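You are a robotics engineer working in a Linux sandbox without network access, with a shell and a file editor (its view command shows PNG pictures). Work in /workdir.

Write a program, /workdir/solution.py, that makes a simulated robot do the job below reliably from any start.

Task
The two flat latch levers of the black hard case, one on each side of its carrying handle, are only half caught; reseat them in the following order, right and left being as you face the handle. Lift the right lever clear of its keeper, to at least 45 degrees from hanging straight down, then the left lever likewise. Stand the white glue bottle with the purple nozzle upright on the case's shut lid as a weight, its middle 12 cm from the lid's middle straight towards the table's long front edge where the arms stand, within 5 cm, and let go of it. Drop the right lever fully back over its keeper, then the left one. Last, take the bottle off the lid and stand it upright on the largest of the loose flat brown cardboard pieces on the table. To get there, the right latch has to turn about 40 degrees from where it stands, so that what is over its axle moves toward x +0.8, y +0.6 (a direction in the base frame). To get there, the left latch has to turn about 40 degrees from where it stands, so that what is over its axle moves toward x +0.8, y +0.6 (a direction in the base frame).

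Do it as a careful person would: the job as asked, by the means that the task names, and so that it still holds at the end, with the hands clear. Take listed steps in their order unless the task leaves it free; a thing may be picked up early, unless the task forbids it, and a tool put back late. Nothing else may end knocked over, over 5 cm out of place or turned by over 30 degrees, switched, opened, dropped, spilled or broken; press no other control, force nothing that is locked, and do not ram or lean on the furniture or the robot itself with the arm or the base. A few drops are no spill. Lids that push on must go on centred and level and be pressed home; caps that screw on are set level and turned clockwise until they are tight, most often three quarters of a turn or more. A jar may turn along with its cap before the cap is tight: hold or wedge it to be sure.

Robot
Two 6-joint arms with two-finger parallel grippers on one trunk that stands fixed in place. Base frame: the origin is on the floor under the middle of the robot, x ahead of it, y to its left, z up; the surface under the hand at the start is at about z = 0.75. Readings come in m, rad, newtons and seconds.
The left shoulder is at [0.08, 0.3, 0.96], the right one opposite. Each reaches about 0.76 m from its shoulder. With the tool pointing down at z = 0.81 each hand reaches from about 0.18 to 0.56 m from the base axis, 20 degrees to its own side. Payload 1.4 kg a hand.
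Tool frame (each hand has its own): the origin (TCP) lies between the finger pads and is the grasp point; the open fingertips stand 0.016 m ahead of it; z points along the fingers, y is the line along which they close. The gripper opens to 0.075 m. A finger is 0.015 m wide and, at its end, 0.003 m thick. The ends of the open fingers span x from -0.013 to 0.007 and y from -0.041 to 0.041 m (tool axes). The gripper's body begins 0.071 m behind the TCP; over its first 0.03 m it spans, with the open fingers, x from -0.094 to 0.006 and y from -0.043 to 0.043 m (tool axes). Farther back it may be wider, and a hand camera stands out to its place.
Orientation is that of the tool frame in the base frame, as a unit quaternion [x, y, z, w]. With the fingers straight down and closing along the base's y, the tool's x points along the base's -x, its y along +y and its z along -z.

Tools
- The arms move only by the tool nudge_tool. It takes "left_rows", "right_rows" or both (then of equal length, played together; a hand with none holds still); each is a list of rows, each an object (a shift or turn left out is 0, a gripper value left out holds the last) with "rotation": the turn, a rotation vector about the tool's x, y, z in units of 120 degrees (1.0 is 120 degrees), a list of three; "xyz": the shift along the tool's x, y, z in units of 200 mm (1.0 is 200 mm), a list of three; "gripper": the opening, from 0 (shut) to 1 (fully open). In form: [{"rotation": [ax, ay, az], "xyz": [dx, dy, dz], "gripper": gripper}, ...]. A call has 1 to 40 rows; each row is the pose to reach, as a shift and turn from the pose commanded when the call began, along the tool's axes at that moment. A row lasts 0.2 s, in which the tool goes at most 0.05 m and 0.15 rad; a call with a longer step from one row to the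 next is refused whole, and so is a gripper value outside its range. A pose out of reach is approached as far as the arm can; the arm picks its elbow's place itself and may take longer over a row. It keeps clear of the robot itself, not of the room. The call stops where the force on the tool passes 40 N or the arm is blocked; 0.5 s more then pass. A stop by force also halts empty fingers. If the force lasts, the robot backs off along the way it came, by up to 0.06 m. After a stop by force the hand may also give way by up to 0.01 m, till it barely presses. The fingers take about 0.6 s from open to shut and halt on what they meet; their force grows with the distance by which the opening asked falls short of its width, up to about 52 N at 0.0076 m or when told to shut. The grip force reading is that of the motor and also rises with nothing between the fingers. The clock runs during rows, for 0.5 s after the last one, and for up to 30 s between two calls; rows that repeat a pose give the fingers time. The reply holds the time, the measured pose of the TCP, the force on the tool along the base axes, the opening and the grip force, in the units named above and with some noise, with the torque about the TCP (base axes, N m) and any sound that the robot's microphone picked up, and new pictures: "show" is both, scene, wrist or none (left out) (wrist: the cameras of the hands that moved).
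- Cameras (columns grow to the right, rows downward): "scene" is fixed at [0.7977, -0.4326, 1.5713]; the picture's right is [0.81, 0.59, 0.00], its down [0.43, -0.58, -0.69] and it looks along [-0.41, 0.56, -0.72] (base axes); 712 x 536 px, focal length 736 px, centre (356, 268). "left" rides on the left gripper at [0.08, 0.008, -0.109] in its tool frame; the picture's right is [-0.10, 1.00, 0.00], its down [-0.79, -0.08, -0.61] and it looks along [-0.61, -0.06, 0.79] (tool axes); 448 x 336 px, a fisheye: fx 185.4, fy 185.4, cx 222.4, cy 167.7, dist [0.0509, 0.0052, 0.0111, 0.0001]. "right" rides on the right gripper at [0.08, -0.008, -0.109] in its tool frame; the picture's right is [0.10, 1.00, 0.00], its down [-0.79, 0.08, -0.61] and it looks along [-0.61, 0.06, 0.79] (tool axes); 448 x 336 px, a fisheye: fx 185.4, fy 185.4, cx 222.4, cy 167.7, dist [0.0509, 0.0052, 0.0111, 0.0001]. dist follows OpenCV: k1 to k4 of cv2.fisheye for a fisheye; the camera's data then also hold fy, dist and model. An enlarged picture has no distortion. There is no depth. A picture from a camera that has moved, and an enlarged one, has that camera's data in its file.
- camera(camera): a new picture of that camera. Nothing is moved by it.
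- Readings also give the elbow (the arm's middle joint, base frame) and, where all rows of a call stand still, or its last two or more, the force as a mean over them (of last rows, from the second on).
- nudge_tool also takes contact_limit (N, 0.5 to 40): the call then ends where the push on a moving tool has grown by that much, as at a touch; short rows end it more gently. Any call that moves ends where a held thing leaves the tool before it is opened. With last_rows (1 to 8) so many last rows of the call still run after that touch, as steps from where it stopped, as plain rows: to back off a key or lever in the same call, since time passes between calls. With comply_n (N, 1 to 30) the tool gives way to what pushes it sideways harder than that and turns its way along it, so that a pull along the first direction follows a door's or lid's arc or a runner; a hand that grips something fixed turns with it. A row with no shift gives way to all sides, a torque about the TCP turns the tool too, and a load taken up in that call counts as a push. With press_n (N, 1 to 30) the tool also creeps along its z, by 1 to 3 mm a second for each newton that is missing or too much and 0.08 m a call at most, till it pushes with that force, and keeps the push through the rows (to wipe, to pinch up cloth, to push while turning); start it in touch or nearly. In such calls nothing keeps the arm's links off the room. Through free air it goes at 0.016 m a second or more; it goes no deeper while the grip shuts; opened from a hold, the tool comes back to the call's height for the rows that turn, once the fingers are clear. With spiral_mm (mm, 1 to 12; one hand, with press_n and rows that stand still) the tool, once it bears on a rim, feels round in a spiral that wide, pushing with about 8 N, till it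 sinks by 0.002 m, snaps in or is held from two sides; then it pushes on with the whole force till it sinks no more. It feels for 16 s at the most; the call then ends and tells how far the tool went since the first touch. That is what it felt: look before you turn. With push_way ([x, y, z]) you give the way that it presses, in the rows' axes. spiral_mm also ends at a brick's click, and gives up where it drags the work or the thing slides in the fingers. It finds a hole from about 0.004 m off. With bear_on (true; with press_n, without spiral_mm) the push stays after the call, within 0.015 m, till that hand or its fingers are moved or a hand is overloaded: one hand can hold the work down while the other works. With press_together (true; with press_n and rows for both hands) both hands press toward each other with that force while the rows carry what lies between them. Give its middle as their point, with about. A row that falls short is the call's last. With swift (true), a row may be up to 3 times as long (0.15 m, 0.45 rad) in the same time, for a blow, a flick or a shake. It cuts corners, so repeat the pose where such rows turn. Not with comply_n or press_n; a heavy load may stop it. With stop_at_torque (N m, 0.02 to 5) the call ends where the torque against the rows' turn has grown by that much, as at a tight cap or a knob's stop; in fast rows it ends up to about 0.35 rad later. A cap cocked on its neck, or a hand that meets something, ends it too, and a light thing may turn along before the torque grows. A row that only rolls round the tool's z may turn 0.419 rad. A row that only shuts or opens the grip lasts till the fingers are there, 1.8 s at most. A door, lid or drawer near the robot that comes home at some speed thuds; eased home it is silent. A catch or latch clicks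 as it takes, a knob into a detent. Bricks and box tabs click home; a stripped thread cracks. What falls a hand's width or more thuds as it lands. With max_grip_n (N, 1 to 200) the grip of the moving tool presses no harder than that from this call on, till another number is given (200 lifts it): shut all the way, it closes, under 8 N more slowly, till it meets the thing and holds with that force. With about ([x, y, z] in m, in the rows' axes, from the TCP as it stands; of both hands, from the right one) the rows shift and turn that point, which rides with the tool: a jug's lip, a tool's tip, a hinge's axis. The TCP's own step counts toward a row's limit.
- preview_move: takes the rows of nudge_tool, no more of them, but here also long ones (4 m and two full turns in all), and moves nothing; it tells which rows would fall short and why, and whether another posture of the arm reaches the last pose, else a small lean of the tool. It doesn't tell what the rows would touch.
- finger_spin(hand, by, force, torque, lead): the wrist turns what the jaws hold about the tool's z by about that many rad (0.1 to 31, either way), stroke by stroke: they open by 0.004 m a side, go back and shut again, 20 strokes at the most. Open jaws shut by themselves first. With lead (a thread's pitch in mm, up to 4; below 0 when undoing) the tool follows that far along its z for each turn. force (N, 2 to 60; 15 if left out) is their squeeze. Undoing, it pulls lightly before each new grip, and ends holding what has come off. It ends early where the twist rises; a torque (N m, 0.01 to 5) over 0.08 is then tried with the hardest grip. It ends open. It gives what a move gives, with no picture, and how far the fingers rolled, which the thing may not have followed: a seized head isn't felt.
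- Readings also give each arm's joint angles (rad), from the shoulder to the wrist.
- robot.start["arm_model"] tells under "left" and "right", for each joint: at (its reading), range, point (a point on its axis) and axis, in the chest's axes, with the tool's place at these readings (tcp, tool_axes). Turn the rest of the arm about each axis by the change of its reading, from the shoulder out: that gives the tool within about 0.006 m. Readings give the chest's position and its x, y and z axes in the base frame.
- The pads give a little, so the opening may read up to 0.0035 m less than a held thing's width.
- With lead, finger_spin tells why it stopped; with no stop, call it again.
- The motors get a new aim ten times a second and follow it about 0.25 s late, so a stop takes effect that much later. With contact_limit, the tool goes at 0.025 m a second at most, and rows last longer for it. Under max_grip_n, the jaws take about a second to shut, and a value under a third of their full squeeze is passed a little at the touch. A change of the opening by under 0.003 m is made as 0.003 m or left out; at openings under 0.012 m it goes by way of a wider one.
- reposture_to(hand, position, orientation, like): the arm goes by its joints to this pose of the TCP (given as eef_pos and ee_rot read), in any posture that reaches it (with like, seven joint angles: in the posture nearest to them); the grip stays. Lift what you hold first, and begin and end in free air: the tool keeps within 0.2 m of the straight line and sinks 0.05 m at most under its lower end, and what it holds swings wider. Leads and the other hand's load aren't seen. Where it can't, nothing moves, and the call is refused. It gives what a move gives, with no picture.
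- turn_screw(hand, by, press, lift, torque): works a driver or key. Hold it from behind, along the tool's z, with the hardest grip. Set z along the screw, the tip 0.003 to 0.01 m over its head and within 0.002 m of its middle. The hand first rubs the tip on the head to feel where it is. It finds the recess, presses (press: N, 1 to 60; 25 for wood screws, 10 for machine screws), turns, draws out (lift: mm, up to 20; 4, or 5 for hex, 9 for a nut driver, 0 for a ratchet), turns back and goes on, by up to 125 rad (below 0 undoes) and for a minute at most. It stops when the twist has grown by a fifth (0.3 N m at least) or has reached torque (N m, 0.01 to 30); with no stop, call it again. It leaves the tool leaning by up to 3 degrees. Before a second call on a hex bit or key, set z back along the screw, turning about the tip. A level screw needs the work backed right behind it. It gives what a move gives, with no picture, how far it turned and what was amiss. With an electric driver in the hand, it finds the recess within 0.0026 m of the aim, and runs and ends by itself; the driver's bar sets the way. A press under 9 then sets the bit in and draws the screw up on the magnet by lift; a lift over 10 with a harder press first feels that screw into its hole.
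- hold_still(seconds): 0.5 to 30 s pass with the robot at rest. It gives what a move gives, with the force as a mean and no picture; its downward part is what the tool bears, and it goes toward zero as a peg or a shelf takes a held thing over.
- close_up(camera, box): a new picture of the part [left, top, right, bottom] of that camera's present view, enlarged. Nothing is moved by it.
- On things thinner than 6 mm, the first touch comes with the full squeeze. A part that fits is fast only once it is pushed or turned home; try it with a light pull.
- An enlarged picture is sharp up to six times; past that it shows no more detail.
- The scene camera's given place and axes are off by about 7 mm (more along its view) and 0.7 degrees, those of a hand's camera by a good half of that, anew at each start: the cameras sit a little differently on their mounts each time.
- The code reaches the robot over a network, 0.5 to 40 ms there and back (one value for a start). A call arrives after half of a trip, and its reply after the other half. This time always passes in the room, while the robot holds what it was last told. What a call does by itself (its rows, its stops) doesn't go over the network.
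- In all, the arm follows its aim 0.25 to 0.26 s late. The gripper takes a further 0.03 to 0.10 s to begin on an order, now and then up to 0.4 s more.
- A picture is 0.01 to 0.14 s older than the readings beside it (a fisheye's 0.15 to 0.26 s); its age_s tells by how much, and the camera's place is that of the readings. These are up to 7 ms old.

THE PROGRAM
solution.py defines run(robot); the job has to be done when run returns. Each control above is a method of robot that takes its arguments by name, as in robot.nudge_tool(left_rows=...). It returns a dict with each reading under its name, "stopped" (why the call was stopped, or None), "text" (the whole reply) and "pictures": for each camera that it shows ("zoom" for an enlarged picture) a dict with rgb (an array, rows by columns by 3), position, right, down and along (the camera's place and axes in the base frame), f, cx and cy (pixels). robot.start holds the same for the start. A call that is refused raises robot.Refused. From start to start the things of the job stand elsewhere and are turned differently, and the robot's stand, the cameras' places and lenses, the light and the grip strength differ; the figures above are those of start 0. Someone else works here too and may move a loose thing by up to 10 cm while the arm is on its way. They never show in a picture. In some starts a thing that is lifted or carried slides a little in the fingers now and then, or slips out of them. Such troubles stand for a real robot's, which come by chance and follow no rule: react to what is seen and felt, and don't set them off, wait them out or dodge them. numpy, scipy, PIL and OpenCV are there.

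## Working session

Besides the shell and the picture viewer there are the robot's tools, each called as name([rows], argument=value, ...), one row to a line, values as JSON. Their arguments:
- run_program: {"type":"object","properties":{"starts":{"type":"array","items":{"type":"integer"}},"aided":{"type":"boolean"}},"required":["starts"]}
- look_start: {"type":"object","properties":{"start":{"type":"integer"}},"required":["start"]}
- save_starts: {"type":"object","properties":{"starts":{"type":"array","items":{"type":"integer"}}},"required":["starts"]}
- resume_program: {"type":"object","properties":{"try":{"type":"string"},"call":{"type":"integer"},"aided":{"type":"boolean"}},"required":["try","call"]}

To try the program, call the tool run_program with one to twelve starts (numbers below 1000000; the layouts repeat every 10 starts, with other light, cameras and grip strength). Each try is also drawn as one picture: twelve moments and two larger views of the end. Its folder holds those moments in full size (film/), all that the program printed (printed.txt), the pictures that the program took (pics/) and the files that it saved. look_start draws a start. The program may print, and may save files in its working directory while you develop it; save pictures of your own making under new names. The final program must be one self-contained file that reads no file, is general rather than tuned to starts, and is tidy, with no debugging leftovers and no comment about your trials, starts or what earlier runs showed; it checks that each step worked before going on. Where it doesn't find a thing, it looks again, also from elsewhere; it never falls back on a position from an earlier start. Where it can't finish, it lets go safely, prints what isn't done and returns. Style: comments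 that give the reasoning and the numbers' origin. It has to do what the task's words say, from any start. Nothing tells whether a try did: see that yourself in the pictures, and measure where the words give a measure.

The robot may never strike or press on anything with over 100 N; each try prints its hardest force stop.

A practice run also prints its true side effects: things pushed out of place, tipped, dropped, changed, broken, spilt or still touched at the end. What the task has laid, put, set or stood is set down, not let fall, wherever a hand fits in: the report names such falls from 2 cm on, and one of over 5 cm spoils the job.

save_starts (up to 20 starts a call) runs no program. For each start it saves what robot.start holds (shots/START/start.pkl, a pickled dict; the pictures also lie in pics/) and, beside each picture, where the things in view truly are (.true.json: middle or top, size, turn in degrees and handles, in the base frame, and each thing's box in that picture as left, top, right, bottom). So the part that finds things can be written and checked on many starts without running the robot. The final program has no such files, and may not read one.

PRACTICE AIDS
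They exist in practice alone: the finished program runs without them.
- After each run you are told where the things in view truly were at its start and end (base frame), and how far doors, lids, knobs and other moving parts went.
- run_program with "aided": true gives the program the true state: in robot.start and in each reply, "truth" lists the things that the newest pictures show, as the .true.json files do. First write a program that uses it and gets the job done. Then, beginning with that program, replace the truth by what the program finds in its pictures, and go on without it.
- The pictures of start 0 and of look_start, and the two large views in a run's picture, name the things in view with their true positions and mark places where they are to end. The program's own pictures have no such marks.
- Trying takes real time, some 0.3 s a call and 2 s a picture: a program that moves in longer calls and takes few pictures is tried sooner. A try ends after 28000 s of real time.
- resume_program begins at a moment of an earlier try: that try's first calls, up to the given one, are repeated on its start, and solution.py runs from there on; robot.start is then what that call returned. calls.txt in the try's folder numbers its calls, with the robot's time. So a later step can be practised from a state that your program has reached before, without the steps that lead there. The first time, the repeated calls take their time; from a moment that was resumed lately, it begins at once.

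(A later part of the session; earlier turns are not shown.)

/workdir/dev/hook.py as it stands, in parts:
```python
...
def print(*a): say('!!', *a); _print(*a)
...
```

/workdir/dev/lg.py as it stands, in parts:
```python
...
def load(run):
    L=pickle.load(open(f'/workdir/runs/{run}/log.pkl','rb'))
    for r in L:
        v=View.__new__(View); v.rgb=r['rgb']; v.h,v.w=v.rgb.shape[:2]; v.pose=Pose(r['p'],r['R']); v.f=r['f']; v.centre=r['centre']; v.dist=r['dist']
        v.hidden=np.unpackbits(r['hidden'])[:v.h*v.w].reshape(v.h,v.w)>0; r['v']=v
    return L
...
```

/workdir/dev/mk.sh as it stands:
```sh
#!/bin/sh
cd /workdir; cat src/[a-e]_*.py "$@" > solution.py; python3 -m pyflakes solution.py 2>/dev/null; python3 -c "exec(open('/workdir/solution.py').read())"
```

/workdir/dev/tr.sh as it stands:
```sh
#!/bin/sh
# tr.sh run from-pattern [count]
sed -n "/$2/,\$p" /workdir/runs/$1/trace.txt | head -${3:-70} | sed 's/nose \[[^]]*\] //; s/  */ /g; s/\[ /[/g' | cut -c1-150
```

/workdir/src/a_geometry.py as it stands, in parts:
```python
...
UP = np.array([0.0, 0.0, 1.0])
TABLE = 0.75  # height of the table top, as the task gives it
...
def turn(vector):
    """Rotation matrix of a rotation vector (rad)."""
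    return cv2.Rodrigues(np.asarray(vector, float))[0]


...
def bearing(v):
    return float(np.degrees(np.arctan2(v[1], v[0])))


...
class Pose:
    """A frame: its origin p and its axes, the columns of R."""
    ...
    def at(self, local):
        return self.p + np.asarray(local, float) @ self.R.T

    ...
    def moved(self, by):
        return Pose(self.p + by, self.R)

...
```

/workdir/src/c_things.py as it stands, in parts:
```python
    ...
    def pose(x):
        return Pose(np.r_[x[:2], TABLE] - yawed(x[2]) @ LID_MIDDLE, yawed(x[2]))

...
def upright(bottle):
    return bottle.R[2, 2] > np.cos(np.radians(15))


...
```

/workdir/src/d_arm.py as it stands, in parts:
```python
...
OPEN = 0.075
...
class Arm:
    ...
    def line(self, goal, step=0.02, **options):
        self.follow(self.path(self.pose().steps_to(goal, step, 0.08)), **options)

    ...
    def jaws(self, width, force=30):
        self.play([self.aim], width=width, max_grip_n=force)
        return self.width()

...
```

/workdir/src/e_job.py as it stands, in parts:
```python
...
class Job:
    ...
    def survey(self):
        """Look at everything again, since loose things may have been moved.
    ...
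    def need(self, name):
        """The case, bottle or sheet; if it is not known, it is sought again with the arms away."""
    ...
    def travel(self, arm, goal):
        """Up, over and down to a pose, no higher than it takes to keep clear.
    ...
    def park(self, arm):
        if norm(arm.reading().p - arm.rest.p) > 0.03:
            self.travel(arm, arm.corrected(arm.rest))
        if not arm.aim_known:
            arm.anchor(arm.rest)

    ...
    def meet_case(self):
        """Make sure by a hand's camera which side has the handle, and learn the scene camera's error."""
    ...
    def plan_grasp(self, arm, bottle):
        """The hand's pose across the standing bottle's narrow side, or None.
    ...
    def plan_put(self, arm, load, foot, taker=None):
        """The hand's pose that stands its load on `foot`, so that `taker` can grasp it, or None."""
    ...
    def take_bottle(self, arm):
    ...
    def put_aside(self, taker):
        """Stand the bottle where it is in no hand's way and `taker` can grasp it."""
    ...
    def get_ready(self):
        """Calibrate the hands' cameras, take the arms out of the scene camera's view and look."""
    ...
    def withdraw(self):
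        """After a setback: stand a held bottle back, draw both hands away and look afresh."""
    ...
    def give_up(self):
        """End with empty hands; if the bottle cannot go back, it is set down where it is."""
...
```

run_program(starts=[0,5,6,7,9], aided=true)

```text
start 0: the program ran to its end; ended at 249 s after 147 calls; force stops 0; side effects: none; picture: runs/019_start0/film.png
truly, at the start (base frame, m): right latch middle [0.686, -0.058, 0.86], turned to 19.6 degrees (shut 0.0, open 70.0); left latch middle [0.553, 0.132, 0.86], turned to 19.6 degrees (shut 0.0, open 70.0); glue bottle middle [0.47, -0.139, 0.837], turned -101.0 degrees; case lid middle [0.769, 0.142, 0.898], turned to 0.4 degrees (shut 0.0, open 112.0); cardboard sheet middle [0.305, 0.034, 0.751], turned 157.0 degrees; pencil middle [0.48, 0.34, 0.754], turned -70.0 degrees; cardboard offcut middle [0.471, 0.521, 0.751], turned -130.0 degrees; pen pot middle [0.61, 0.46, 0.799], turned -90.0 degrees; cardboard offcut middle [0.391, 0.619, 0.751], turned -65.0 degrees; carrying handle middle [0.627, 0.042, 0.793], turned to 0.0 degrees (shut 0.0, open 90.0); wooden ball middle [0.724, -0.192, 0.778], turned -90.0 degrees; eraser middle [0.515, 0.635, 0.756], turned -105.0 degrees; mug middle [0.63, 0.62, 0.797], turned 40.0 degrees; case computer middle [0.771, 0.143, 0.806], turned -55.0 degrees; wooden ball middle [0.805, -0.407, 0.86], turned 89.0 degrees; craft stick middle [0.495, -0.7, 0.751], turned -78.0 degrees
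truly, at the end (base frame, m): right latch middle [0.693, -0.054, 0.856], turned to -0.0 degrees (shut 0.0, open 70.0); left latch middle [0.559, 0.137, 0.856], turned to -0.0 degrees (shut 0.0, open 70.0); glue bottle middle [0.306, 0.035, 0.84], turned -94.0 degrees; case lid middle [0.769, 0.142, 0.898], turned to 0.2 degrees (shut 0.0, open 112.0); cardboard sheet middle [0.305, 0.034, 0.751], turned 157.0 degrees; cardboard offcut middle [0.391, 0.619, 0.751], turned -65.0 degrees; cardboard offcut middle [0.471, 0.521, 0.751], turned -130.0 degrees; pencil middle [0.48, 0.34, 0.754], turned -70.0 degrees; eraser middle [0.515, 0.635, 0.756], turned -105.0 degrees; craft stick middle [0.495, -0.7, 0.751], turned -78.0 degrees; pen pot middle [0.61, 0.46, 0.799], turned -90.0 degrees; mug middle [0.63, 0.62, 0.797], turned 40.0 degrees
truly, parts that move: right latch turns from 0 (shut) to 70 (open) degrees: 19.6 at the start, -0 to 60.9 on the way, -0 at the end; left latch turns from 0 (shut) to 70 (open) degrees: 19.6 at the start, -0 to 56.4 on the way, -0 at the end; case lid turns from 0 (shut) to 112 (open) degrees: 0.4 at the start, 0.1 to 0.5 on the way, 0.2 at the end; carrying handle turns from 0 (shut) to 90 (open) degrees: 0 at the start, 0 to 0 on the way, -0 at the end
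The job is done.

start 5: the program ran to its end; ended at 195 s after 124 calls; force stops 0; side effects: none; picture: runs/019_start5/film.png
truly, at the start (base frame, m): right latch middle [0.686, -0.108, 0.86], turned to 19.6 degrees (shut 0.0, open 70.0); left latch middle [0.553, 0.082, 0.86], turned to 19.6 degrees (shut 0.0, open 70.0); glue bottle middle [0.463, -0.164, 0.837], turned -168.0 degrees; case lid middle [0.769, 0.092, 0.898], turned to 0.4 degrees (shut 0.0, open 112.0); cardboard sheet middle [0.321, -0.047, 0.751], turned -54.0 degrees; pencil middle [0.48, 0.29, 0.754], turned -70.0 degrees; cardboard offcut middle [0.471, 0.471, 0.751], turned -130.0 degrees; pen pot middle [0.61, 0.41, 0.799], turned -90.0 degrees; cardboard offcut middle [0.391, 0.569, 0.751], turned -65.0 degrees; eraser middle [0.515, 0.585, 0.756], turned -105.0 degrees; wooden ball middle [0.724, -0.242, 0.778], turned -90.0 degrees; mug middle [0.63, 0.57, 0.797], turned 40.0 degrees; carrying handle middle [0.627, -0.008, 0.793], turned to 0.0 degrees (shut 0.0, open 90.0); wooden ball middle [0.805, -0.457, 0.86], turned 89.0 degrees; case computer middle [0.771, 0.093, 0.806], turned -55.0 degrees
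truly, at the end (base frame, m): right latch middle [0.693, -0.104, 0.856], turned to 0.0 degrees (shut 0.0, open 70.0); left latch middle [0.559, 0.087, 0.856], turned to -0.0 degrees (shut 0.0, open 70.0); glue bottle middle [0.321, -0.051, 0.84], turned 110.0 degrees; case lid middle [0.769, 0.092, 0.898], turned to 0.2 degrees (shut 0.0, open 112.0); cardboard sheet middle [0.321, -0.047, 0.751], turned -54.0 degrees; cardboard offcut middle [0.391, 0.569, 0.751], turned -65.0 degrees; cardboard offcut middle [0.471, 0.471, 0.751], turned -130.0 degrees; eraser middle [0.515, 0.585, 0.756], turned -105.0 degrees; pencil middle [0.48, 0.29, 0.754], turned -70.0 degrees; pen pot middle [0.61, 0.41, 0.799], turned -90.0 degrees; craft stick middle [0.495, -0.75, 0.751], turned -78.0 degrees; mug middle [0.63, 0.57, 0.797], turned 40.0 degrees
truly, parts that move: right latch turns from 0 (shut) to 70 (open) degrees: 19.6 at the start, -0 to 58.4 on the way, 0 at the end; left latch turns from 0 (shut) to 70 (open) degrees: 19.6 at the start, -0 to 59.4 on the way, -0 at the end; case lid turns from 0 (shut) to 112 (open) degrees: 0.4 at the start, 0.1 to 0.5 on the way, 0.2 at the end; carrying handle turns from 0 (shut) to 90 (open) degrees: 0 at the start, 0 to 0 on the way, -0 at the end
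The job is done.

start 6: the program ran to its end; ended at 207 s after 128 calls; force stops 0; side effects: none; picture: runs/019_start6/film.png
truly, at the start (base frame, m): right latch middle [0.686, -0.058, 0.86], turned to 19.6 degrees (shut 0.0, open 70.0); left latch middle [0.553, 0.132, 0.86], turned to 19.6 degrees (shut 0.0, open 70.0); glue bottle middle [0.47, -0.12, 0.837], turned -90.0 degrees; case lid middle [0.769, 0.142, 0.898], turned to 0.4 degrees (shut 0.0, open 112.0); cardboard sheet middle [0.288, 0.067, 0.751], turned -136.0 degrees; pencil middle [0.48, 0.34, 0.754], turned -70.0 degrees; cardboard offcut middle [0.471, 0.521, 0.751], turned -130.0 degrees; pen pot middle [0.61, 0.46, 0.799], turned -90.0 degrees; cardboard offcut middle [0.391, 0.619, 0.751], turned -65.0 degrees; wooden ball middle [0.724, -0.192, 0.778], turned -90.0 degrees; carrying handle middle [0.627, 0.042, 0.793], turned to 0.0 degrees (shut 0.0, open 90.0); eraser middle [0.515, 0.635, 0.756], turned -105.0 degrees; mug middle [0.63, 0.62, 0.797], turned 40.0 degrees; case computer middle [0.771, 0.143, 0.806], turned -55.0 degrees; wooden ball middle [0.805, -0.407, 0.86], turned 89.0 degrees; craft stick middle [0.495, -0.7, 0.751], turned -78.0 degrees
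truly, at the end (base frame, m): right latch middle [0.693, -0.054, 0.856], turned to 0.0 degrees (shut 0.0, open 70.0); left latch middle [0.559, 0.137, 0.856], turned to -0.0 degrees (shut 0.0, open 70.0); glue bottle middle [0.287, 0.075, 0.84], turned -123.0 degrees; case lid middle [0.769, 0.142, 0.898], turned to 0.2 degrees (shut 0.0, open 112.0); cardboard sheet middle [0.288, 0.067, 0.751], turned -136.0 degrees; cardboard offcut middle [0.391, 0.619, 0.751], turned -65.0 degrees; cardboard offcut middle [0.471, 0.521, 0.751], turned -130.0 degrees; pencil middle [0.48, 0.34, 0.754], turned -70.0 degrees; eraser middle [0.515, 0.635, 0.756], turned -105.0 degrees; craft stick middle [0.495, -0.7, 0.751], turned -78.0 degrees; pen pot middle [0.61, 0.46, 0.799], turned -90.0 degrees
truly, parts that move: right latch turns from 0 (shut) to 70 (open) degrees: 19.6 at the start, -0 to 58.6 on the way, 0 at the end; left latch turns from 0 (shut) to 70 (open) degrees: 19.6 at the start, -0 to 56.9 on the way, -0 at the end; case lid turns from 0 (shut) to 112 (open) degrees: 0.4 at the start, 0.1 to 0.5 on the way, 0.2 at the end; carrying handle turns from 0 (shut) to 90 (open) degrees: 0 at the start, 0 to 0 on the way, -0 at the end
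The job is done.

start 7: the program ran to its end; ended at 209 s after 127 calls; force stops 0; side effects: none; picture: runs/019_start7/film.png
truly, at the start (base frame, m): right latch middle [0.686, -0.058, 0.86], turned to 19.6 degrees (shut 0.0, open 70.0); left latch middle [0.553, 0.132, 0.86], turned to 19.6 degrees (shut 0.0, open 70.0); glue bottle middle [0.463, -0.125, 0.837], turned -83.0 degrees; case lid middle [0.769, 0.142, 0.898], turned to 0.4 degrees (shut 0.0, open 112.0); cardboard sheet middle [0.336, 0.129, 0.751], turned 157.0 degrees; pencil middle [0.48, 0.34, 0.754], turned -70.0 degrees; cardboard offcut middle [0.471, 0.521, 0.751], turned -130.0 degrees; pen pot middle [0.61, 0.46, 0.799], turned -90.0 degrees; cardboard offcut middle [0.391, 0.619, 0.751], turned -65.0 degrees; carrying handle middle [0.627, 0.042, 0.793], turned to 0.0 degrees (shut 0.0, open 90.0); wooden ball middle [0.724, -0.192, 0.778], turned -90.0 degrees; eraser middle [0.515, 0.635, 0.756], turned -105.0 degrees; mug middle [0.63, 0.62, 0.797], turned 40.0 degrees; case computer middle [0.771, 0.143, 0.806], turned -55.0 degrees; wooden ball middle [0.805, -0.407, 0.86], turned 89.0 degrees; craft stick middle [0.495, -0.7, 0.751], turned -78.0 degrees
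truly, at the end (base frame, m): right latch middle [0.693, -0.054, 0.856], turned to 0.0 degrees (shut 0.0, open 70.0); left latch middle [0.559, 0.137, 0.856], turned to -0.0 degrees (shut 0.0, open 70.0); glue bottle middle [0.336, 0.13, 0.84], turned -81.0 degrees; case lid middle [0.769, 0.142, 0.898], turned to 0.2 degrees (shut 0.0, open 112.0); cardboard sheet middle [0.336, 0.129, 0.751], turned 157.0 degrees; cardboard offcut middle [0.391, 0.619, 0.751], turned -65.0 degrees; cardboard offcut middle [0.471, 0.521, 0.751], turned -130.0 degrees; pencil middle [0.48, 0.34, 0.754], turned -70.0 degrees; eraser middle [0.515, 0.635, 0.756], turned -105.0 degrees; craft stick middle [0.495, -0.7, 0.751], turned -78.0 degrees; pen pot middle [0.61, 0.46, 0.799], turned -90.0 degrees; mug middle [0.63, 0.62, 0.797], turned 40.0 degrees
truly, parts that move: right latch turns from 0 (shut) to 70 (open) degrees: 19.6 at the start, -0 to 57.1 on the way, 0 at the end; left latch turns from 0 (shut) to 70 (open) degrees: 19.6 at the start, -0 to 61.5 on the way, -0 at the end; case lid turns from 0 (shut) to 112 (open) degrees: 0.4 at the start, 0.2 to 0.5 on the way, 0.2 at the end; carrying handle turns from 0 (shut) to 90 (open) degrees: 0 at the start, 0 to 0 on the way, -0 at the end
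The job is done.

start 9: the program ran to its end; ended at 199 s after 127 calls; force stops 0; side effects: none; picture: runs/019_start9/film.png
truly, at the start (base frame, m): right latch middle [0.686, -0.108, 0.86], turned to 19.6 degrees (shut 0.0, open 70.0); left latch middle [0.553, 0.082, 0.86], turned to 19.6 degrees (shut 0.0, open 70.0); glue bottle middle [0.463, -0.113, 0.837], turned 84.0 degrees; case lid middle [0.769, 0.092, 0.898], turned to 0.4 degrees (shut 0.0, open 112.0); cardboard sheet middle [0.4, 0.072, 0.751], turned -56.0 degrees; pencil middle [0.48, 0.29, 0.754], turned -70.0 degrees; cardboard offcut middle [0.471, 0.471, 0.751], turned -130.0 degrees; pen pot middle [0.61, 0.41, 0.799], turned -90.0 degrees; cardboard offcut middle [0.391, 0.569, 0.751], turned -65.0 degrees; eraser middle [0.515, 0.585, 0.756], turned -105.0 degrees; wooden ball middle [0.724, -0.242, 0.778], turned -90.0 degrees; mug middle [0.63, 0.57, 0.797], turned 40.0 degrees; carrying handle middle [0.627, -0.008, 0.793], turned to 0.0 degrees (shut 0.0, open 90.0); case computer middle [0.771, 0.093, 0.806], turned -55.0 degrees; wooden ball middle [0.805, -0.457, 0.86], turned 89.0 degrees
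truly, at the end (base frame, m): right latch middle [0.693, -0.104, 0.856], turned to -0.0 degrees (shut 0.0, open 70.0); left latch middle [0.559, 0.087, 0.856], turned to -0.0 degrees (shut 0.0, open 70.0); glue bottle middle [0.408, 0.069, 0.84], turned 119.0 degrees; case lid middle [0.769, 0.092, 0.898], turned to 0.2 degrees (shut 0.0, open 112.0); cardboard sheet middle [0.401, 0.071, 0.751], turned -56.0 degrees; cardboard offcut middle [0.391, 0.569, 0.751], turned -65.0 degrees; cardboard offcut middle [0.471, 0.471, 0.751], turned -130.0 degrees; eraser middle [0.515, 0.585, 0.756], turned -105.0 degrees; pencil middle [0.48, 0.29, 0.754], turned -70.0 degrees; pen pot middle [0.61, 0.41, 0.799], turned -90.0 degrees; craft stick middle [0.495, -0.75, 0.751], turned -78.0 degrees; mug middle [0.63, 0.57, 0.797], turned 40.0 degrees
truly, parts that move: right latch turns from 0 (shut) to 70 (open) degrees: 19.6 at the start, -0 to 58.7 on the way, -0 at the end; left latch turns from 0 (shut) to 70 (open) degrees: 19.6 at the start, -0 to 57.2 on the way, -0 at the end; case lid turns from 0 (shut) to 112 (open) degrees: 0.4 at the start, 0.1 to 0.5 on the way, 0.2 at the end; carrying handle turns from 0 (shut) to 90 (open) degrees: 0 at the start, 0 to 0 on the way, -0 at the end
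The job is done.
```

```bash
cd /workdir; python3 dev/sm.py 019; grep -c "out of reach" runs/019*/trace.txt
```

```text
019_start0 LCtlpLtlpSStlp front min 0.66 bottle .77,.68,.81,.77,.92,.88 hover 1.05,0.95,0.78 lev 24,22,20,60,24,22,56,58,10,54,8
    up [60.8, 56.4] lid miss 5 mm max tilt 3 end [-0.0, -0.0, 0.2] sheet miss 1 mm sheets 1
019_start5 LLtlpSStlp front min 0.68 bottle .89,.86,.92,.82 hover 0.99,0.83 lev 26,24,22,48,24,22,58,58,10,56,8
    up [58.3, 59.3] lid miss 7 mm max tilt 2 end [0.0, -0.0, 0.2] sheet miss 4 mm sheets 1
019_start6 LLtlpSStlp front min 0.64 bottle .72,.80,.80 hover 0.77,0.86,0.82 lev 24,24,22,58,24,24,56,60,12,54,8
    up [58.5, 56.9] lid miss 13 mm max tilt 5 end [0.0, -0.0, 0.2] sheet miss 8 mm sheets 1
019_start7 LLtlpSStlp front min 0.62 bottle .65,.80,.79 hover 0.66,0.97,0.96 lev 22,24,22,56,22,22,60,56,10,58,8
    up [57.0, 61.5] lid miss 5 mm max tilt 4 end [0.0, -0.0, 0.2] sheet miss 1 mm sheets 1
019_start9 LLtlpSStlp front min 0.65 bottle .82,.92 hover 0.83,1.01,0.94,0.68 lev 24,22,22,58,22,22,56,56,10,54,8
    up [58.6, 57.2] lid miss 2 mm max tilt 2 end [-0.0, -0.0, 0.2] sheet miss 7 mm sheets 2
runs/019_start0/trace.txt:0
runs/019_start5/trace.txt:0
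runs/019_start6/trace.txt:0
runs/019_start7/trace.txt:0
runs/019_start9/trace.txt:0
```

```bash
cd /workdir; cat > dev/drop.py <<'EOF'
def MAIN(J):
    J.get_ready(); J.meet_case(); arm = J.arms['left']; J.park(arm); J.survey()
    seed = int(abs(J.bottle.p[1]) * 1e4); rng = np.random.default_rng(seed)
    for k in range(4):
        try:
            if not J.plan_grasp(arm, J.need('bottle')): J.put_aside(arm)
            J.take_bottle(arm)
            foot = np.array([rng.uniform(.36, .45), rng.uniform(-.12, .1), TABLE])
            hand = J.plan_put(arm, arm.load, foot)
            J.travel(arm, hand.moved(UP * rng.uniform(.08, .18)))
            arm.line(Pose(arm.pose().p, turn(rng.normal(size=3) * [.15, .15, 0]) @ arm.pose().R))
            arm.jaws(OPEN); J.robot.hold_still(seconds=1)
            J.withdraw()
            b = J.need('bottle'); T = J.robot.T['glue bottle']
            print('fell to', T['centre'], T['tilt'], 'seen', np.round(b.at([0, 0, .0875]) * 1e3), 'nozzle', round(bearing(b.R[:, 2])), upright(b))
            if not upright(b):
                J.put_aside(arm); T = J.robot.T['glue bottle']; print('  now', T['centre'], T['tilt'])
        except Setback as why:
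            print('  setback', why); J.give_up()
EOF
dev/mk.sh dev/hook.py dev/drop.py
```

```text
(no output)
```

run_program(starts=[2,9], aided=true)

```text
start 2: the program ran to its end; ended at 77 s after 41 calls; force stops 0; side effects: glue bottle tipped; glue bottle was dropped, not set down; glue bottle was let fall 14 cm into its place; picture: runs/020_start2/film.png
truly, at the start (base frame, m): right latch middle [0.686, -0.058, 0.86], turned to 19.6 degrees (shut 0.0, open 70.0); left latch middle [0.553, 0.132, 0.86], turned to 19.6 degrees (shut 0.0, open 70.0); glue bottle middle [0.478, -0.051, 0.837], turned -91.0 degrees; case lid middle [0.769, 0.142, 0.898], turned to 0.4 degrees (shut 0.0, open 112.0); cardboard sheet middle [0.36, 0.166, 0.751], turned -25.0 degrees; pencil middle [0.48, 0.34, 0.754], turned -70.0 degrees; cardboard offcut middle [0.471, 0.521, 0.751], turned -130.0 degrees; pen pot middle [0.61, 0.46, 0.799], turned -90.0 degrees; cardboard offcut middle [0.391, 0.619, 0.751], turned -65.0 degrees; carrying handle middle [0.627, 0.042, 0.793], turned to 0.0 degrees (shut 0.0, open 90.0); wooden ball middle [0.724, -0.192, 0.778], turned -90.0 degrees; eraser middle [0.515, 0.635, 0.756], turned -105.0 degrees; mug middle [0.63, 0.62, 0.797], turned 40.0 degrees; case computer middle [0.771, 0.143, 0.806], turned -55.0 degrees; wooden ball middle [0.805, -0.407, 0.86], turned 89.0 degrees; craft stick middle [0.495, -0.7, 0.751], turned -78.0 degrees
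truly, at the end (base frame, m): right latch middle [0.686, -0.058, 0.86], turned to 19.6 degrees (shut 0.0, open 70.0); left latch middle [0.553, 0.132, 0.86], turned to 19.6 degrees (shut 0.0, open 70.0); glue bottle middle [0.398, 0.013, 0.782], turned 13.0 degrees; case lid middle [0.769, 0.142, 0.898], turned to 0.4 degrees (shut 0.0, open 112.0); cardboard sheet middle [0.36, 0.166, 0.751], turned -25.0 degrees; cardboard offcut middle [0.391, 0.619, 0.751], turned -65.0 degrees; cardboard offcut middle [0.471, 0.521, 0.751], turned -130.0 degrees; pencil middle [0.48, 0.34, 0.754], turned -70.0 degrees; eraser middle [0.515, 0.635, 0.756], turned -105.0 degrees; craft stick middle [0.495, -0.7, 0.751], turned -78.0 degrees; pen pot middle [0.61, 0.46, 0.799], turned -90.0 degrees; mug middle [0.63, 0.62, 0.797], turned 40.0 degrees
truly, parts that move: right latch turns from 0 (shut) to 70 (open) degrees: 19.6 at the start, 19.6 to 19.6 on the way, 19.6 at the end; left latch turns from 0 (shut) to 70 (open) degrees: 19.6 at the start, 19.6 to 19.6 on the way, 19.6 at the end; case lid turns from 0 (shut) to 112 (open) degrees: 0.4 at the start, 0.4 to 0.4 on the way, 0.4 at the end; carrying handle turns from 0 (shut) to 90 (open) degrees: 0 at the start, 0 to 0 on the way, 0 at the end
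fell to [0.398, 0.013, 0.782] 90 seen [370.  34. 769.] nozzle 99 False
  setback a place is out of the left arm's reach
  setback a place is out of the left arm's reach
  setback a place is out of the left arm's reach
  setback a place is out of the left arm's reach

start 9: the program ran to its end; ended at 110 s after 63 calls; force stops 0; side effects: plan board was pushed out of place; picture: runs/020_start9/film.png
truly, at the start (base frame, m): right latch middle [0.686, -0.108, 0.86], turned to 19.6 degrees (shut 0.0, open 70.0); left latch middle [0.553, 0.082, 0.86], turned to 19.6 degrees (shut 0.0, open 70.0); glue bottle middle [0.463, -0.113, 0.837], turned 84.0 degrees; case lid middle [0.769, 0.092, 0.898], turned to 0.4 degrees (shut 0.0, open 112.0); cardboard sheet middle [0.4, 0.072, 0.751], turned -56.0 degrees; pencil middle [0.48, 0.29, 0.754], turned -70.0 degrees; cardboard offcut middle [0.471, 0.471, 0.751], turned -130.0 degrees; pen pot middle [0.61, 0.41, 0.799], turned -90.0 degrees; cardboard offcut middle [0.391, 0.569, 0.751], turned -65.0 degrees; eraser middle [0.515, 0.585, 0.756], turned -105.0 degrees; wooden ball middle [0.724, -0.242, 0.778], turned -90.0 degrees; mug middle [0.63, 0.57, 0.797], turned 40.0 degrees; carrying handle middle [0.627, -0.008, 0.793], turned to 0.0 degrees (shut 0.0, open 90.0); case computer middle [0.771, 0.093, 0.806], turned -55.0 degrees; wooden ball middle [0.805, -0.457, 0.86], turned 89.0 degrees
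truly, at the end (base frame, m): right latch middle [0.686, -0.108, 0.86], turned to 19.6 degrees (shut 0.0, open 70.0); left latch middle [0.553, 0.082, 0.86], turned to 19.6 degrees (shut 0.0, open 70.0); glue bottle middle [0.293, -0.087, 0.837], turned 22.0 degrees; case lid middle [0.769, 0.092, 0.898], turned to 0.4 degrees (shut 0.0, open 112.0); cardboard sheet middle [0.485, 0.143, 0.751], turned -88.0 degrees; cardboard offcut middle [0.391, 0.569, 0.751], turned -65.0 degrees; cardboard offcut middle [0.471, 0.471, 0.751], turned -130.0 degrees; eraser middle [0.515, 0.585, 0.756], turned -105.0 degrees; pencil middle [0.482, 0.297, 0.754], turned -66.0 degrees; pen pot middle [0.61, 0.41, 0.799], turned -90.0 degrees; craft stick middle [0.495, -0.75, 0.751], turned -78.0 degrees; mug middle [0.63, 0.57, 0.797], turned 40.0 degrees
truly, parts that move: right latch turns from 0 (shut) to 70 (open) degrees: 19.6 at the start, 19.6 to 19.6 on the way, 19.6 at the end; left latch turns from 0 (shut) to 70 (open) degrees: 19.6 at the start, 19.6 to 19.6 on the way, 19.6 at the end; case lid turns from 0 (shut) to 112 (open) degrees: 0.4 at the start, 0.4 to 0.4 on the way, 0.4 at the end; carrying handle turns from 0 (shut) to 90 (open) degrees: 0 at the start, 0 to 0 on the way, 0 at the end
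fell to [0.316, 0.044, 0.771] 90 seen [321.  33. 770.] nozzle 132 False
  now [0.293, -0.087, 0.837] 0
  setback a place is out of the left arm's reach
  setback a place is out of the left arm's reach
  setback a place is out of the left arm's reach
```

```bash
cd /workdir; f() { grep -v 'survey\|bias' | sed 's/ t [0-9.]* / /; s/\(\] [-0-9.]* [0-9]*\) \[\([^]]*\)\].*/\1 S \2/; s/TRUTH \[[^]]*\]/T/'; }; dev/tr.sh 020_start9 'fell to' 52 | f; cd dev; python3 - <<'EOF'
from lg import *
L=load('020_start9'); print([(i,r['side'],r['time']) for i,r in enumerate(L) if r.get('bottles')])
EOF
```

```text
!! fell to [0.316, 0.044, 0.771] 90 seen [321. 33. 770.] nozzle 132 False
>> put_aside left call 35
>> stand_up left call 35
 l #36 p [286. 71. 999.] lag [1. 1.1 0.7] F [-2.2, 3.1, -1.3] w 0.075 0.0 
 [14] best_of 0.91 [375.2 -29.8 766.2] up -0.0
 [15] best_of 0.98 [377.8 -30.4 767.4] up -0.0
 l #39 p [286. 72. 871.] lag [1.3 -1.6 3.9] F [-1.4, -0.6, 2.2] w 0.075 0.1 
 [16] bottle 1.06 [-0.4 -8.5 -7.4] lean [-39.1 41.9]
 [16] best_of 1.06 [378.6 -39.1 764.8] up 0.0
 [16] bottle 1.06 [0.5 -0.6 -1.9] lean [-39. 41.9]
 l #41 p [285. 73. 830.] lag [2.3 -0.3 3.3] F [1.7, -1.0, 1.7] w 0.075 0.0 
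 [17] bottle 1.05 [0.2 1.3 -2.6] lean [-38.5 42.4]
 [17] best_of 1.07 [378.8 -29. 770.5] up -0.0
 [17] bottle 1.06 [0.7 -1. -2.1] lean [-38.5 42.4]
 l #43 p [285. 74. 776.] lag [0.9 -1.8 4. ] F [-1.3, 0.3, 1.8] w 0.075 0.1 
 l #44 p [285. 72. 777.] lag [-3.8 4. -3.5] F [-1.4, 1.9, -0.8] w 0.075 0.1 
 T [0.315, 0.042, 0.771] 44.0 90 S 0.485, 0.143, 0.751
 l #45 p [286. 72. 777.] lag [-2.8 4.1 -3.4] F [0.3, -0.7, 1.0] w 0.0295 11.8 
 T [0.388, -0.041, 0.839] 34.0 4 S 0.485, 0.143, 0.751
 l #46 p [390. -43. 897.] lag [-6.1 7.1 -2.3] F [0.9, -1.3, -1.3] w 0.0291 9.2 
 T [0.389, -0.041, 0.839] 34.0 4 S 0.485, 0.143, 0.751
 l #47 p [391. -44. 897.] lag [-5.7 6.1 -2.7] F [-3.2, 4.4, -1.8] w 0.0288 30.4 
 T [0.388, -0.041, 0.866] 34.0 4 S 0.485, 0.143, 0.751
 l #48 p [391. -43. 925.] lag [-5.3 6.2 -21.5] F [-0.1, 2.4, -5.3] w 0.0288 30.1 
>> put_bottle left left call 48
 T [0.296, -0.094, 0.87] 22.0 4 S 0.485, 0.143, 0.751
 l #49 p [297. -95. 930.] lag [-3.4 6.4 -16.2] F [1.3, -0.9, -3.1] w 0.0288 30.4 
 [19] bottle 0.93 [5.1 0.2 -1.9] lean [-1.8 -4.6]
 T [0.291, -0.087, 0.857] 22.0 1 S 0.485, 0.143, 0.751
 l #52 p [296. -83. 918.] lag [-5.4 7.6 -17. ] F [-1.4, 0.4, -2.7] w 0.0288 31.0 
>> lower left call 52
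 T [0.293, -0.087, 0.838] 22.0 0 S 0.485, 0.143, 0.751
 l #53 p [297. -84. 897.] lag [-4.9 5.7 -3.8] F [-0.2, 0.2, -0.4] w 0.0288 30.5 
 T [0.295, -0.09, 0.838] 22.0 2 S 0.485, 0.143, 0.751
 l #54 p [299. -88. 897.] lag [3.5 -3.6 11.5] F [1.6, -3.5, 4.7] w 0.029 30.7 
 l #55 p [299. -88. 898.] lag [-0.2 -0.2 0.7] F [1.3, -1.9, -1.2] w 0.0288 30.9 
 T [0.293, -0.086, 0.838] 22.0 0 S 0.485, 0.143, 0.751
 l #56 p [299. -88. 897.] lag [-0.1 -0.1 0.5] F [1.3, -0.8, 0.4] w 0.0748 0.0 
 T [0.293, -0.087, 0.837] 22.0 0 S 0.485, 0.143, 0.751
 l #57 p [277. -41. 976.] lag [-1.1 -0.5 -7.4] F [-0.8, 0.3, -1.9] w 0.0748 0.1 
 l #58 p [251. 501. 995.] lag [0. -0. -0.3] F [3.5, 3.2, 3.0] w 0.0748 0.0 
 [20] best_of 0.85 [298.9 -98.1 750.6] up 1.0
 [20] best_of 0.33 [170.9 -209.5 769.5] up 0.0
 [20] best_of 0.43 [556.8 456. 772.9] up 0.0
 [21] best_of 0.99 [301. -98.4 751.7] up 1.0
!! now [0.293, -0.087, 0.837] 0
>> take_bottle left call 60
[(7, 'left', 26.0), (9, 'left', 28.6), (16, 'left', 71.5), (17, 'left', 73.6), (19, 'scene', 90.6)]
```

View /workdir/runs/020_start9/film.png

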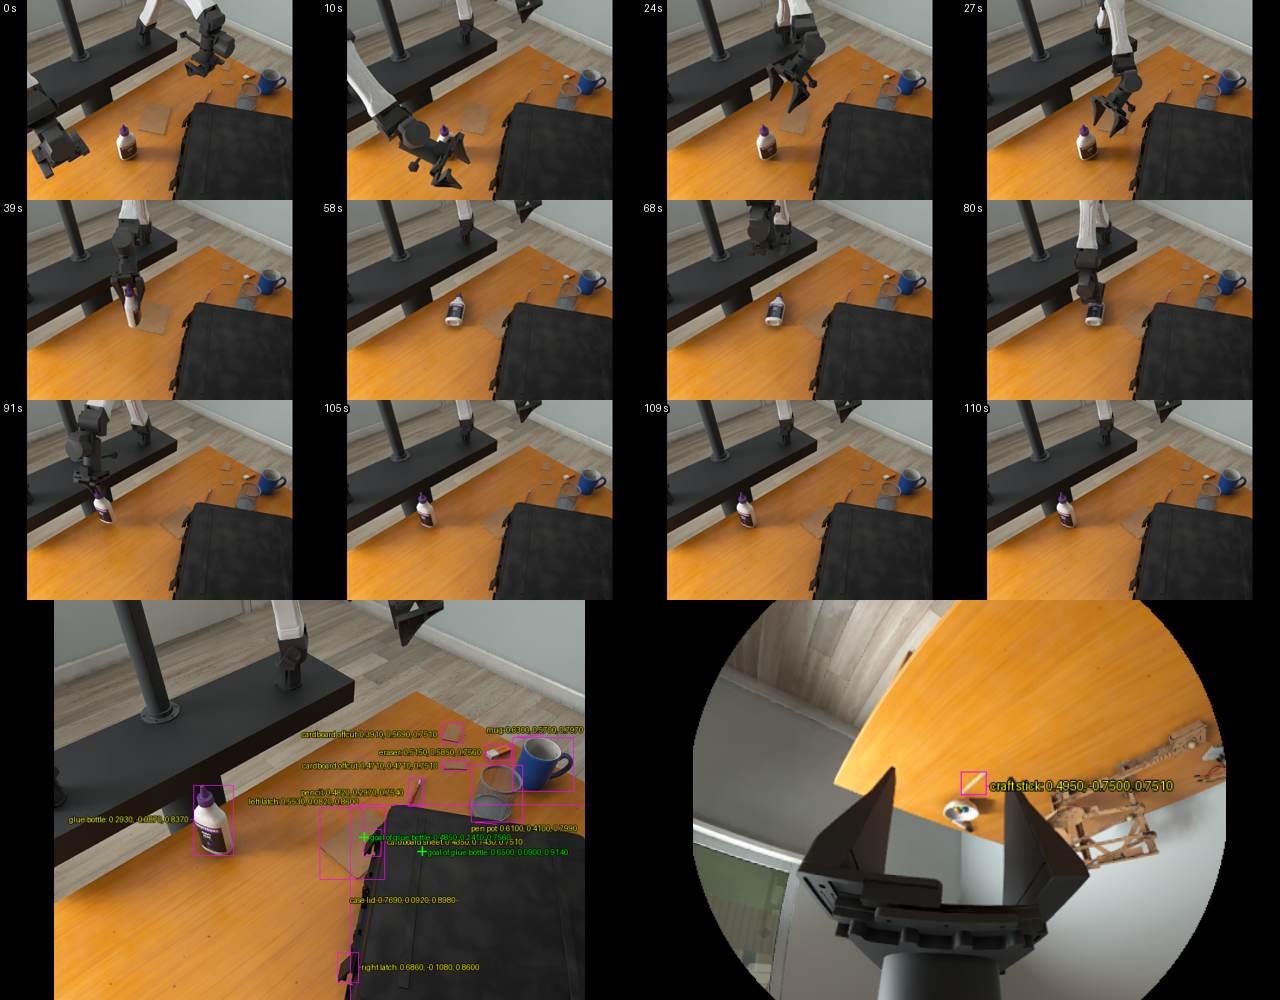

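```bash
cd /workdir; ls; wc -l src/*; cat dev/mk.sh; cat src/a_geometry.py
```

```text
dev
pics
runs
shots
solution.py
src
start0
view
  113 src/a_geometry.py
  187 src/b_pictures.py
  353 src/c_things.py
  294 src/d_arm.py
  753 src/e_job.py
 1700 total
#!/bin/sh
cd /workdir; cat src/[a-e]_*.py "$@" > solution.py; python3 -m pyflakes solution.py 2>/dev/null; python3 -c "exec(open('/workdir/solution.py').read())"
"""Reseat the two latches of the hard case, with the glue bottle as a weight on its lid.

The scene camera finds the case, the bottle and the cardboard sheet. It is off by up to 3 cm
and the hands by some millimetres and degrees, so before every touch the hand's own camera
sights the thing again and the hand's reading is corrected until both agree.

Each lever is pinched by its side edges and raised along its arc, and later stroked shut with
the closed fingertips. The left hand carries the bottle, as only it reaches the lid's middle.
Lengths are in metres and angles in degrees, except in tables marked as millimetres.
"""
from contextlib import suppress
from itertools import product

import cv2
import numpy as np
from scipy.spatial.transform import Rotation

MM = 1e-3
UP = np.array([0.0, 0.0, 1.0])
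TABLE = 0.75  # height of the table top, as the task gives it


class Setback(Exception):
    """A step did not go as it should; it can be tried again from a safe pose."""


# ---------------------------------------------------------------- geometry

def norm(v):
    return float(np.linalg.norm(v))


def unit(v):
    return np.asarray(v, float) / norm(v)


def turn(vector):
    """Rotation matrix of a rotation vector (rad)."""
    return cv2.Rodrigues(np.asarray(vector, float))[0]


def turn_vector(R):
    return Rotation.from_matrix(R).as_rotvec()


def yawed(degrees):
    return turn(UP * np.radians(degrees))


def bearing(v):
    return float(np.degrees(np.arctan2(v[1], v[0])))


def squared_up(M):
    """The rotation nearest to a matrix whose entries were rounded."""
    u, _, vt = np.linalg.svd(M)
    return u @ vt


def onto(a, b):
    """The shortest rotation that takes the unit vector a to b."""
    axis = np.cross(a, b)
    return turn(axis / (norm(axis) + 1e-12) * np.arctan2(norm(axis), a @ b))


def tool_axes(heading, pitch):
    """Fingers pointing along `heading` and `pitch` below level, closing horizontally."""
    s, c = np.sin(np.radians(pitch)), np.cos(np.radians(pitch))
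    return yawed(heading) @ np.array([[-s, 0, c], [0, 1, 0], [-c, 0, -s]])


def room_to_box(centres, radii, box):
    """The least distance of some balls from a box, given by its lowest and highest corner."""
    return (np.linalg.norm(centres - np.clip(centres, *box), axis=1) - radii).min()


def ease(t):
    t = np.clip(t, 0, 1)
    return t * t * (3 - 2 * t)


class Pose:
    """A frame: its origin p and its axes, the columns of R."""

    def __init__(self, p, R):
        self.p, self.R = np.asarray(p, float), R

    def at(self, local):
        return self.p + np.asarray(local, float) @ self.R.T

    def local(self, point):
        return (np.asarray(point, float) - self.p) @ self.R

    def moved(self, by):
        return Pose(self.p + by, self.R)

    def ahead(self, distance):
        return self.moved(self.R[:, 2] * distance)

    def inverse(self):
        return Pose(-self.p @ self.R, self.R.T)

    def __matmul__(self, other):
        return Pose(self.at(other.p), self.R @ other.R)

    def steps_to(self, goal, step, angle):
        """Poses on the straight way to `goal`, at most `step` and `angle` (rad) apart."""
        w = turn_vector(goal.R @ self.R.T)
        n = int(np.ceil(max(1, norm(goal.p - self.p) / step, norm(w) / angle)))
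        return [Pose(self.p + (goal.p - self.p) * k / n, turn(w * k / n) @ self.R)
                for k in range(1, n + 1)]
```

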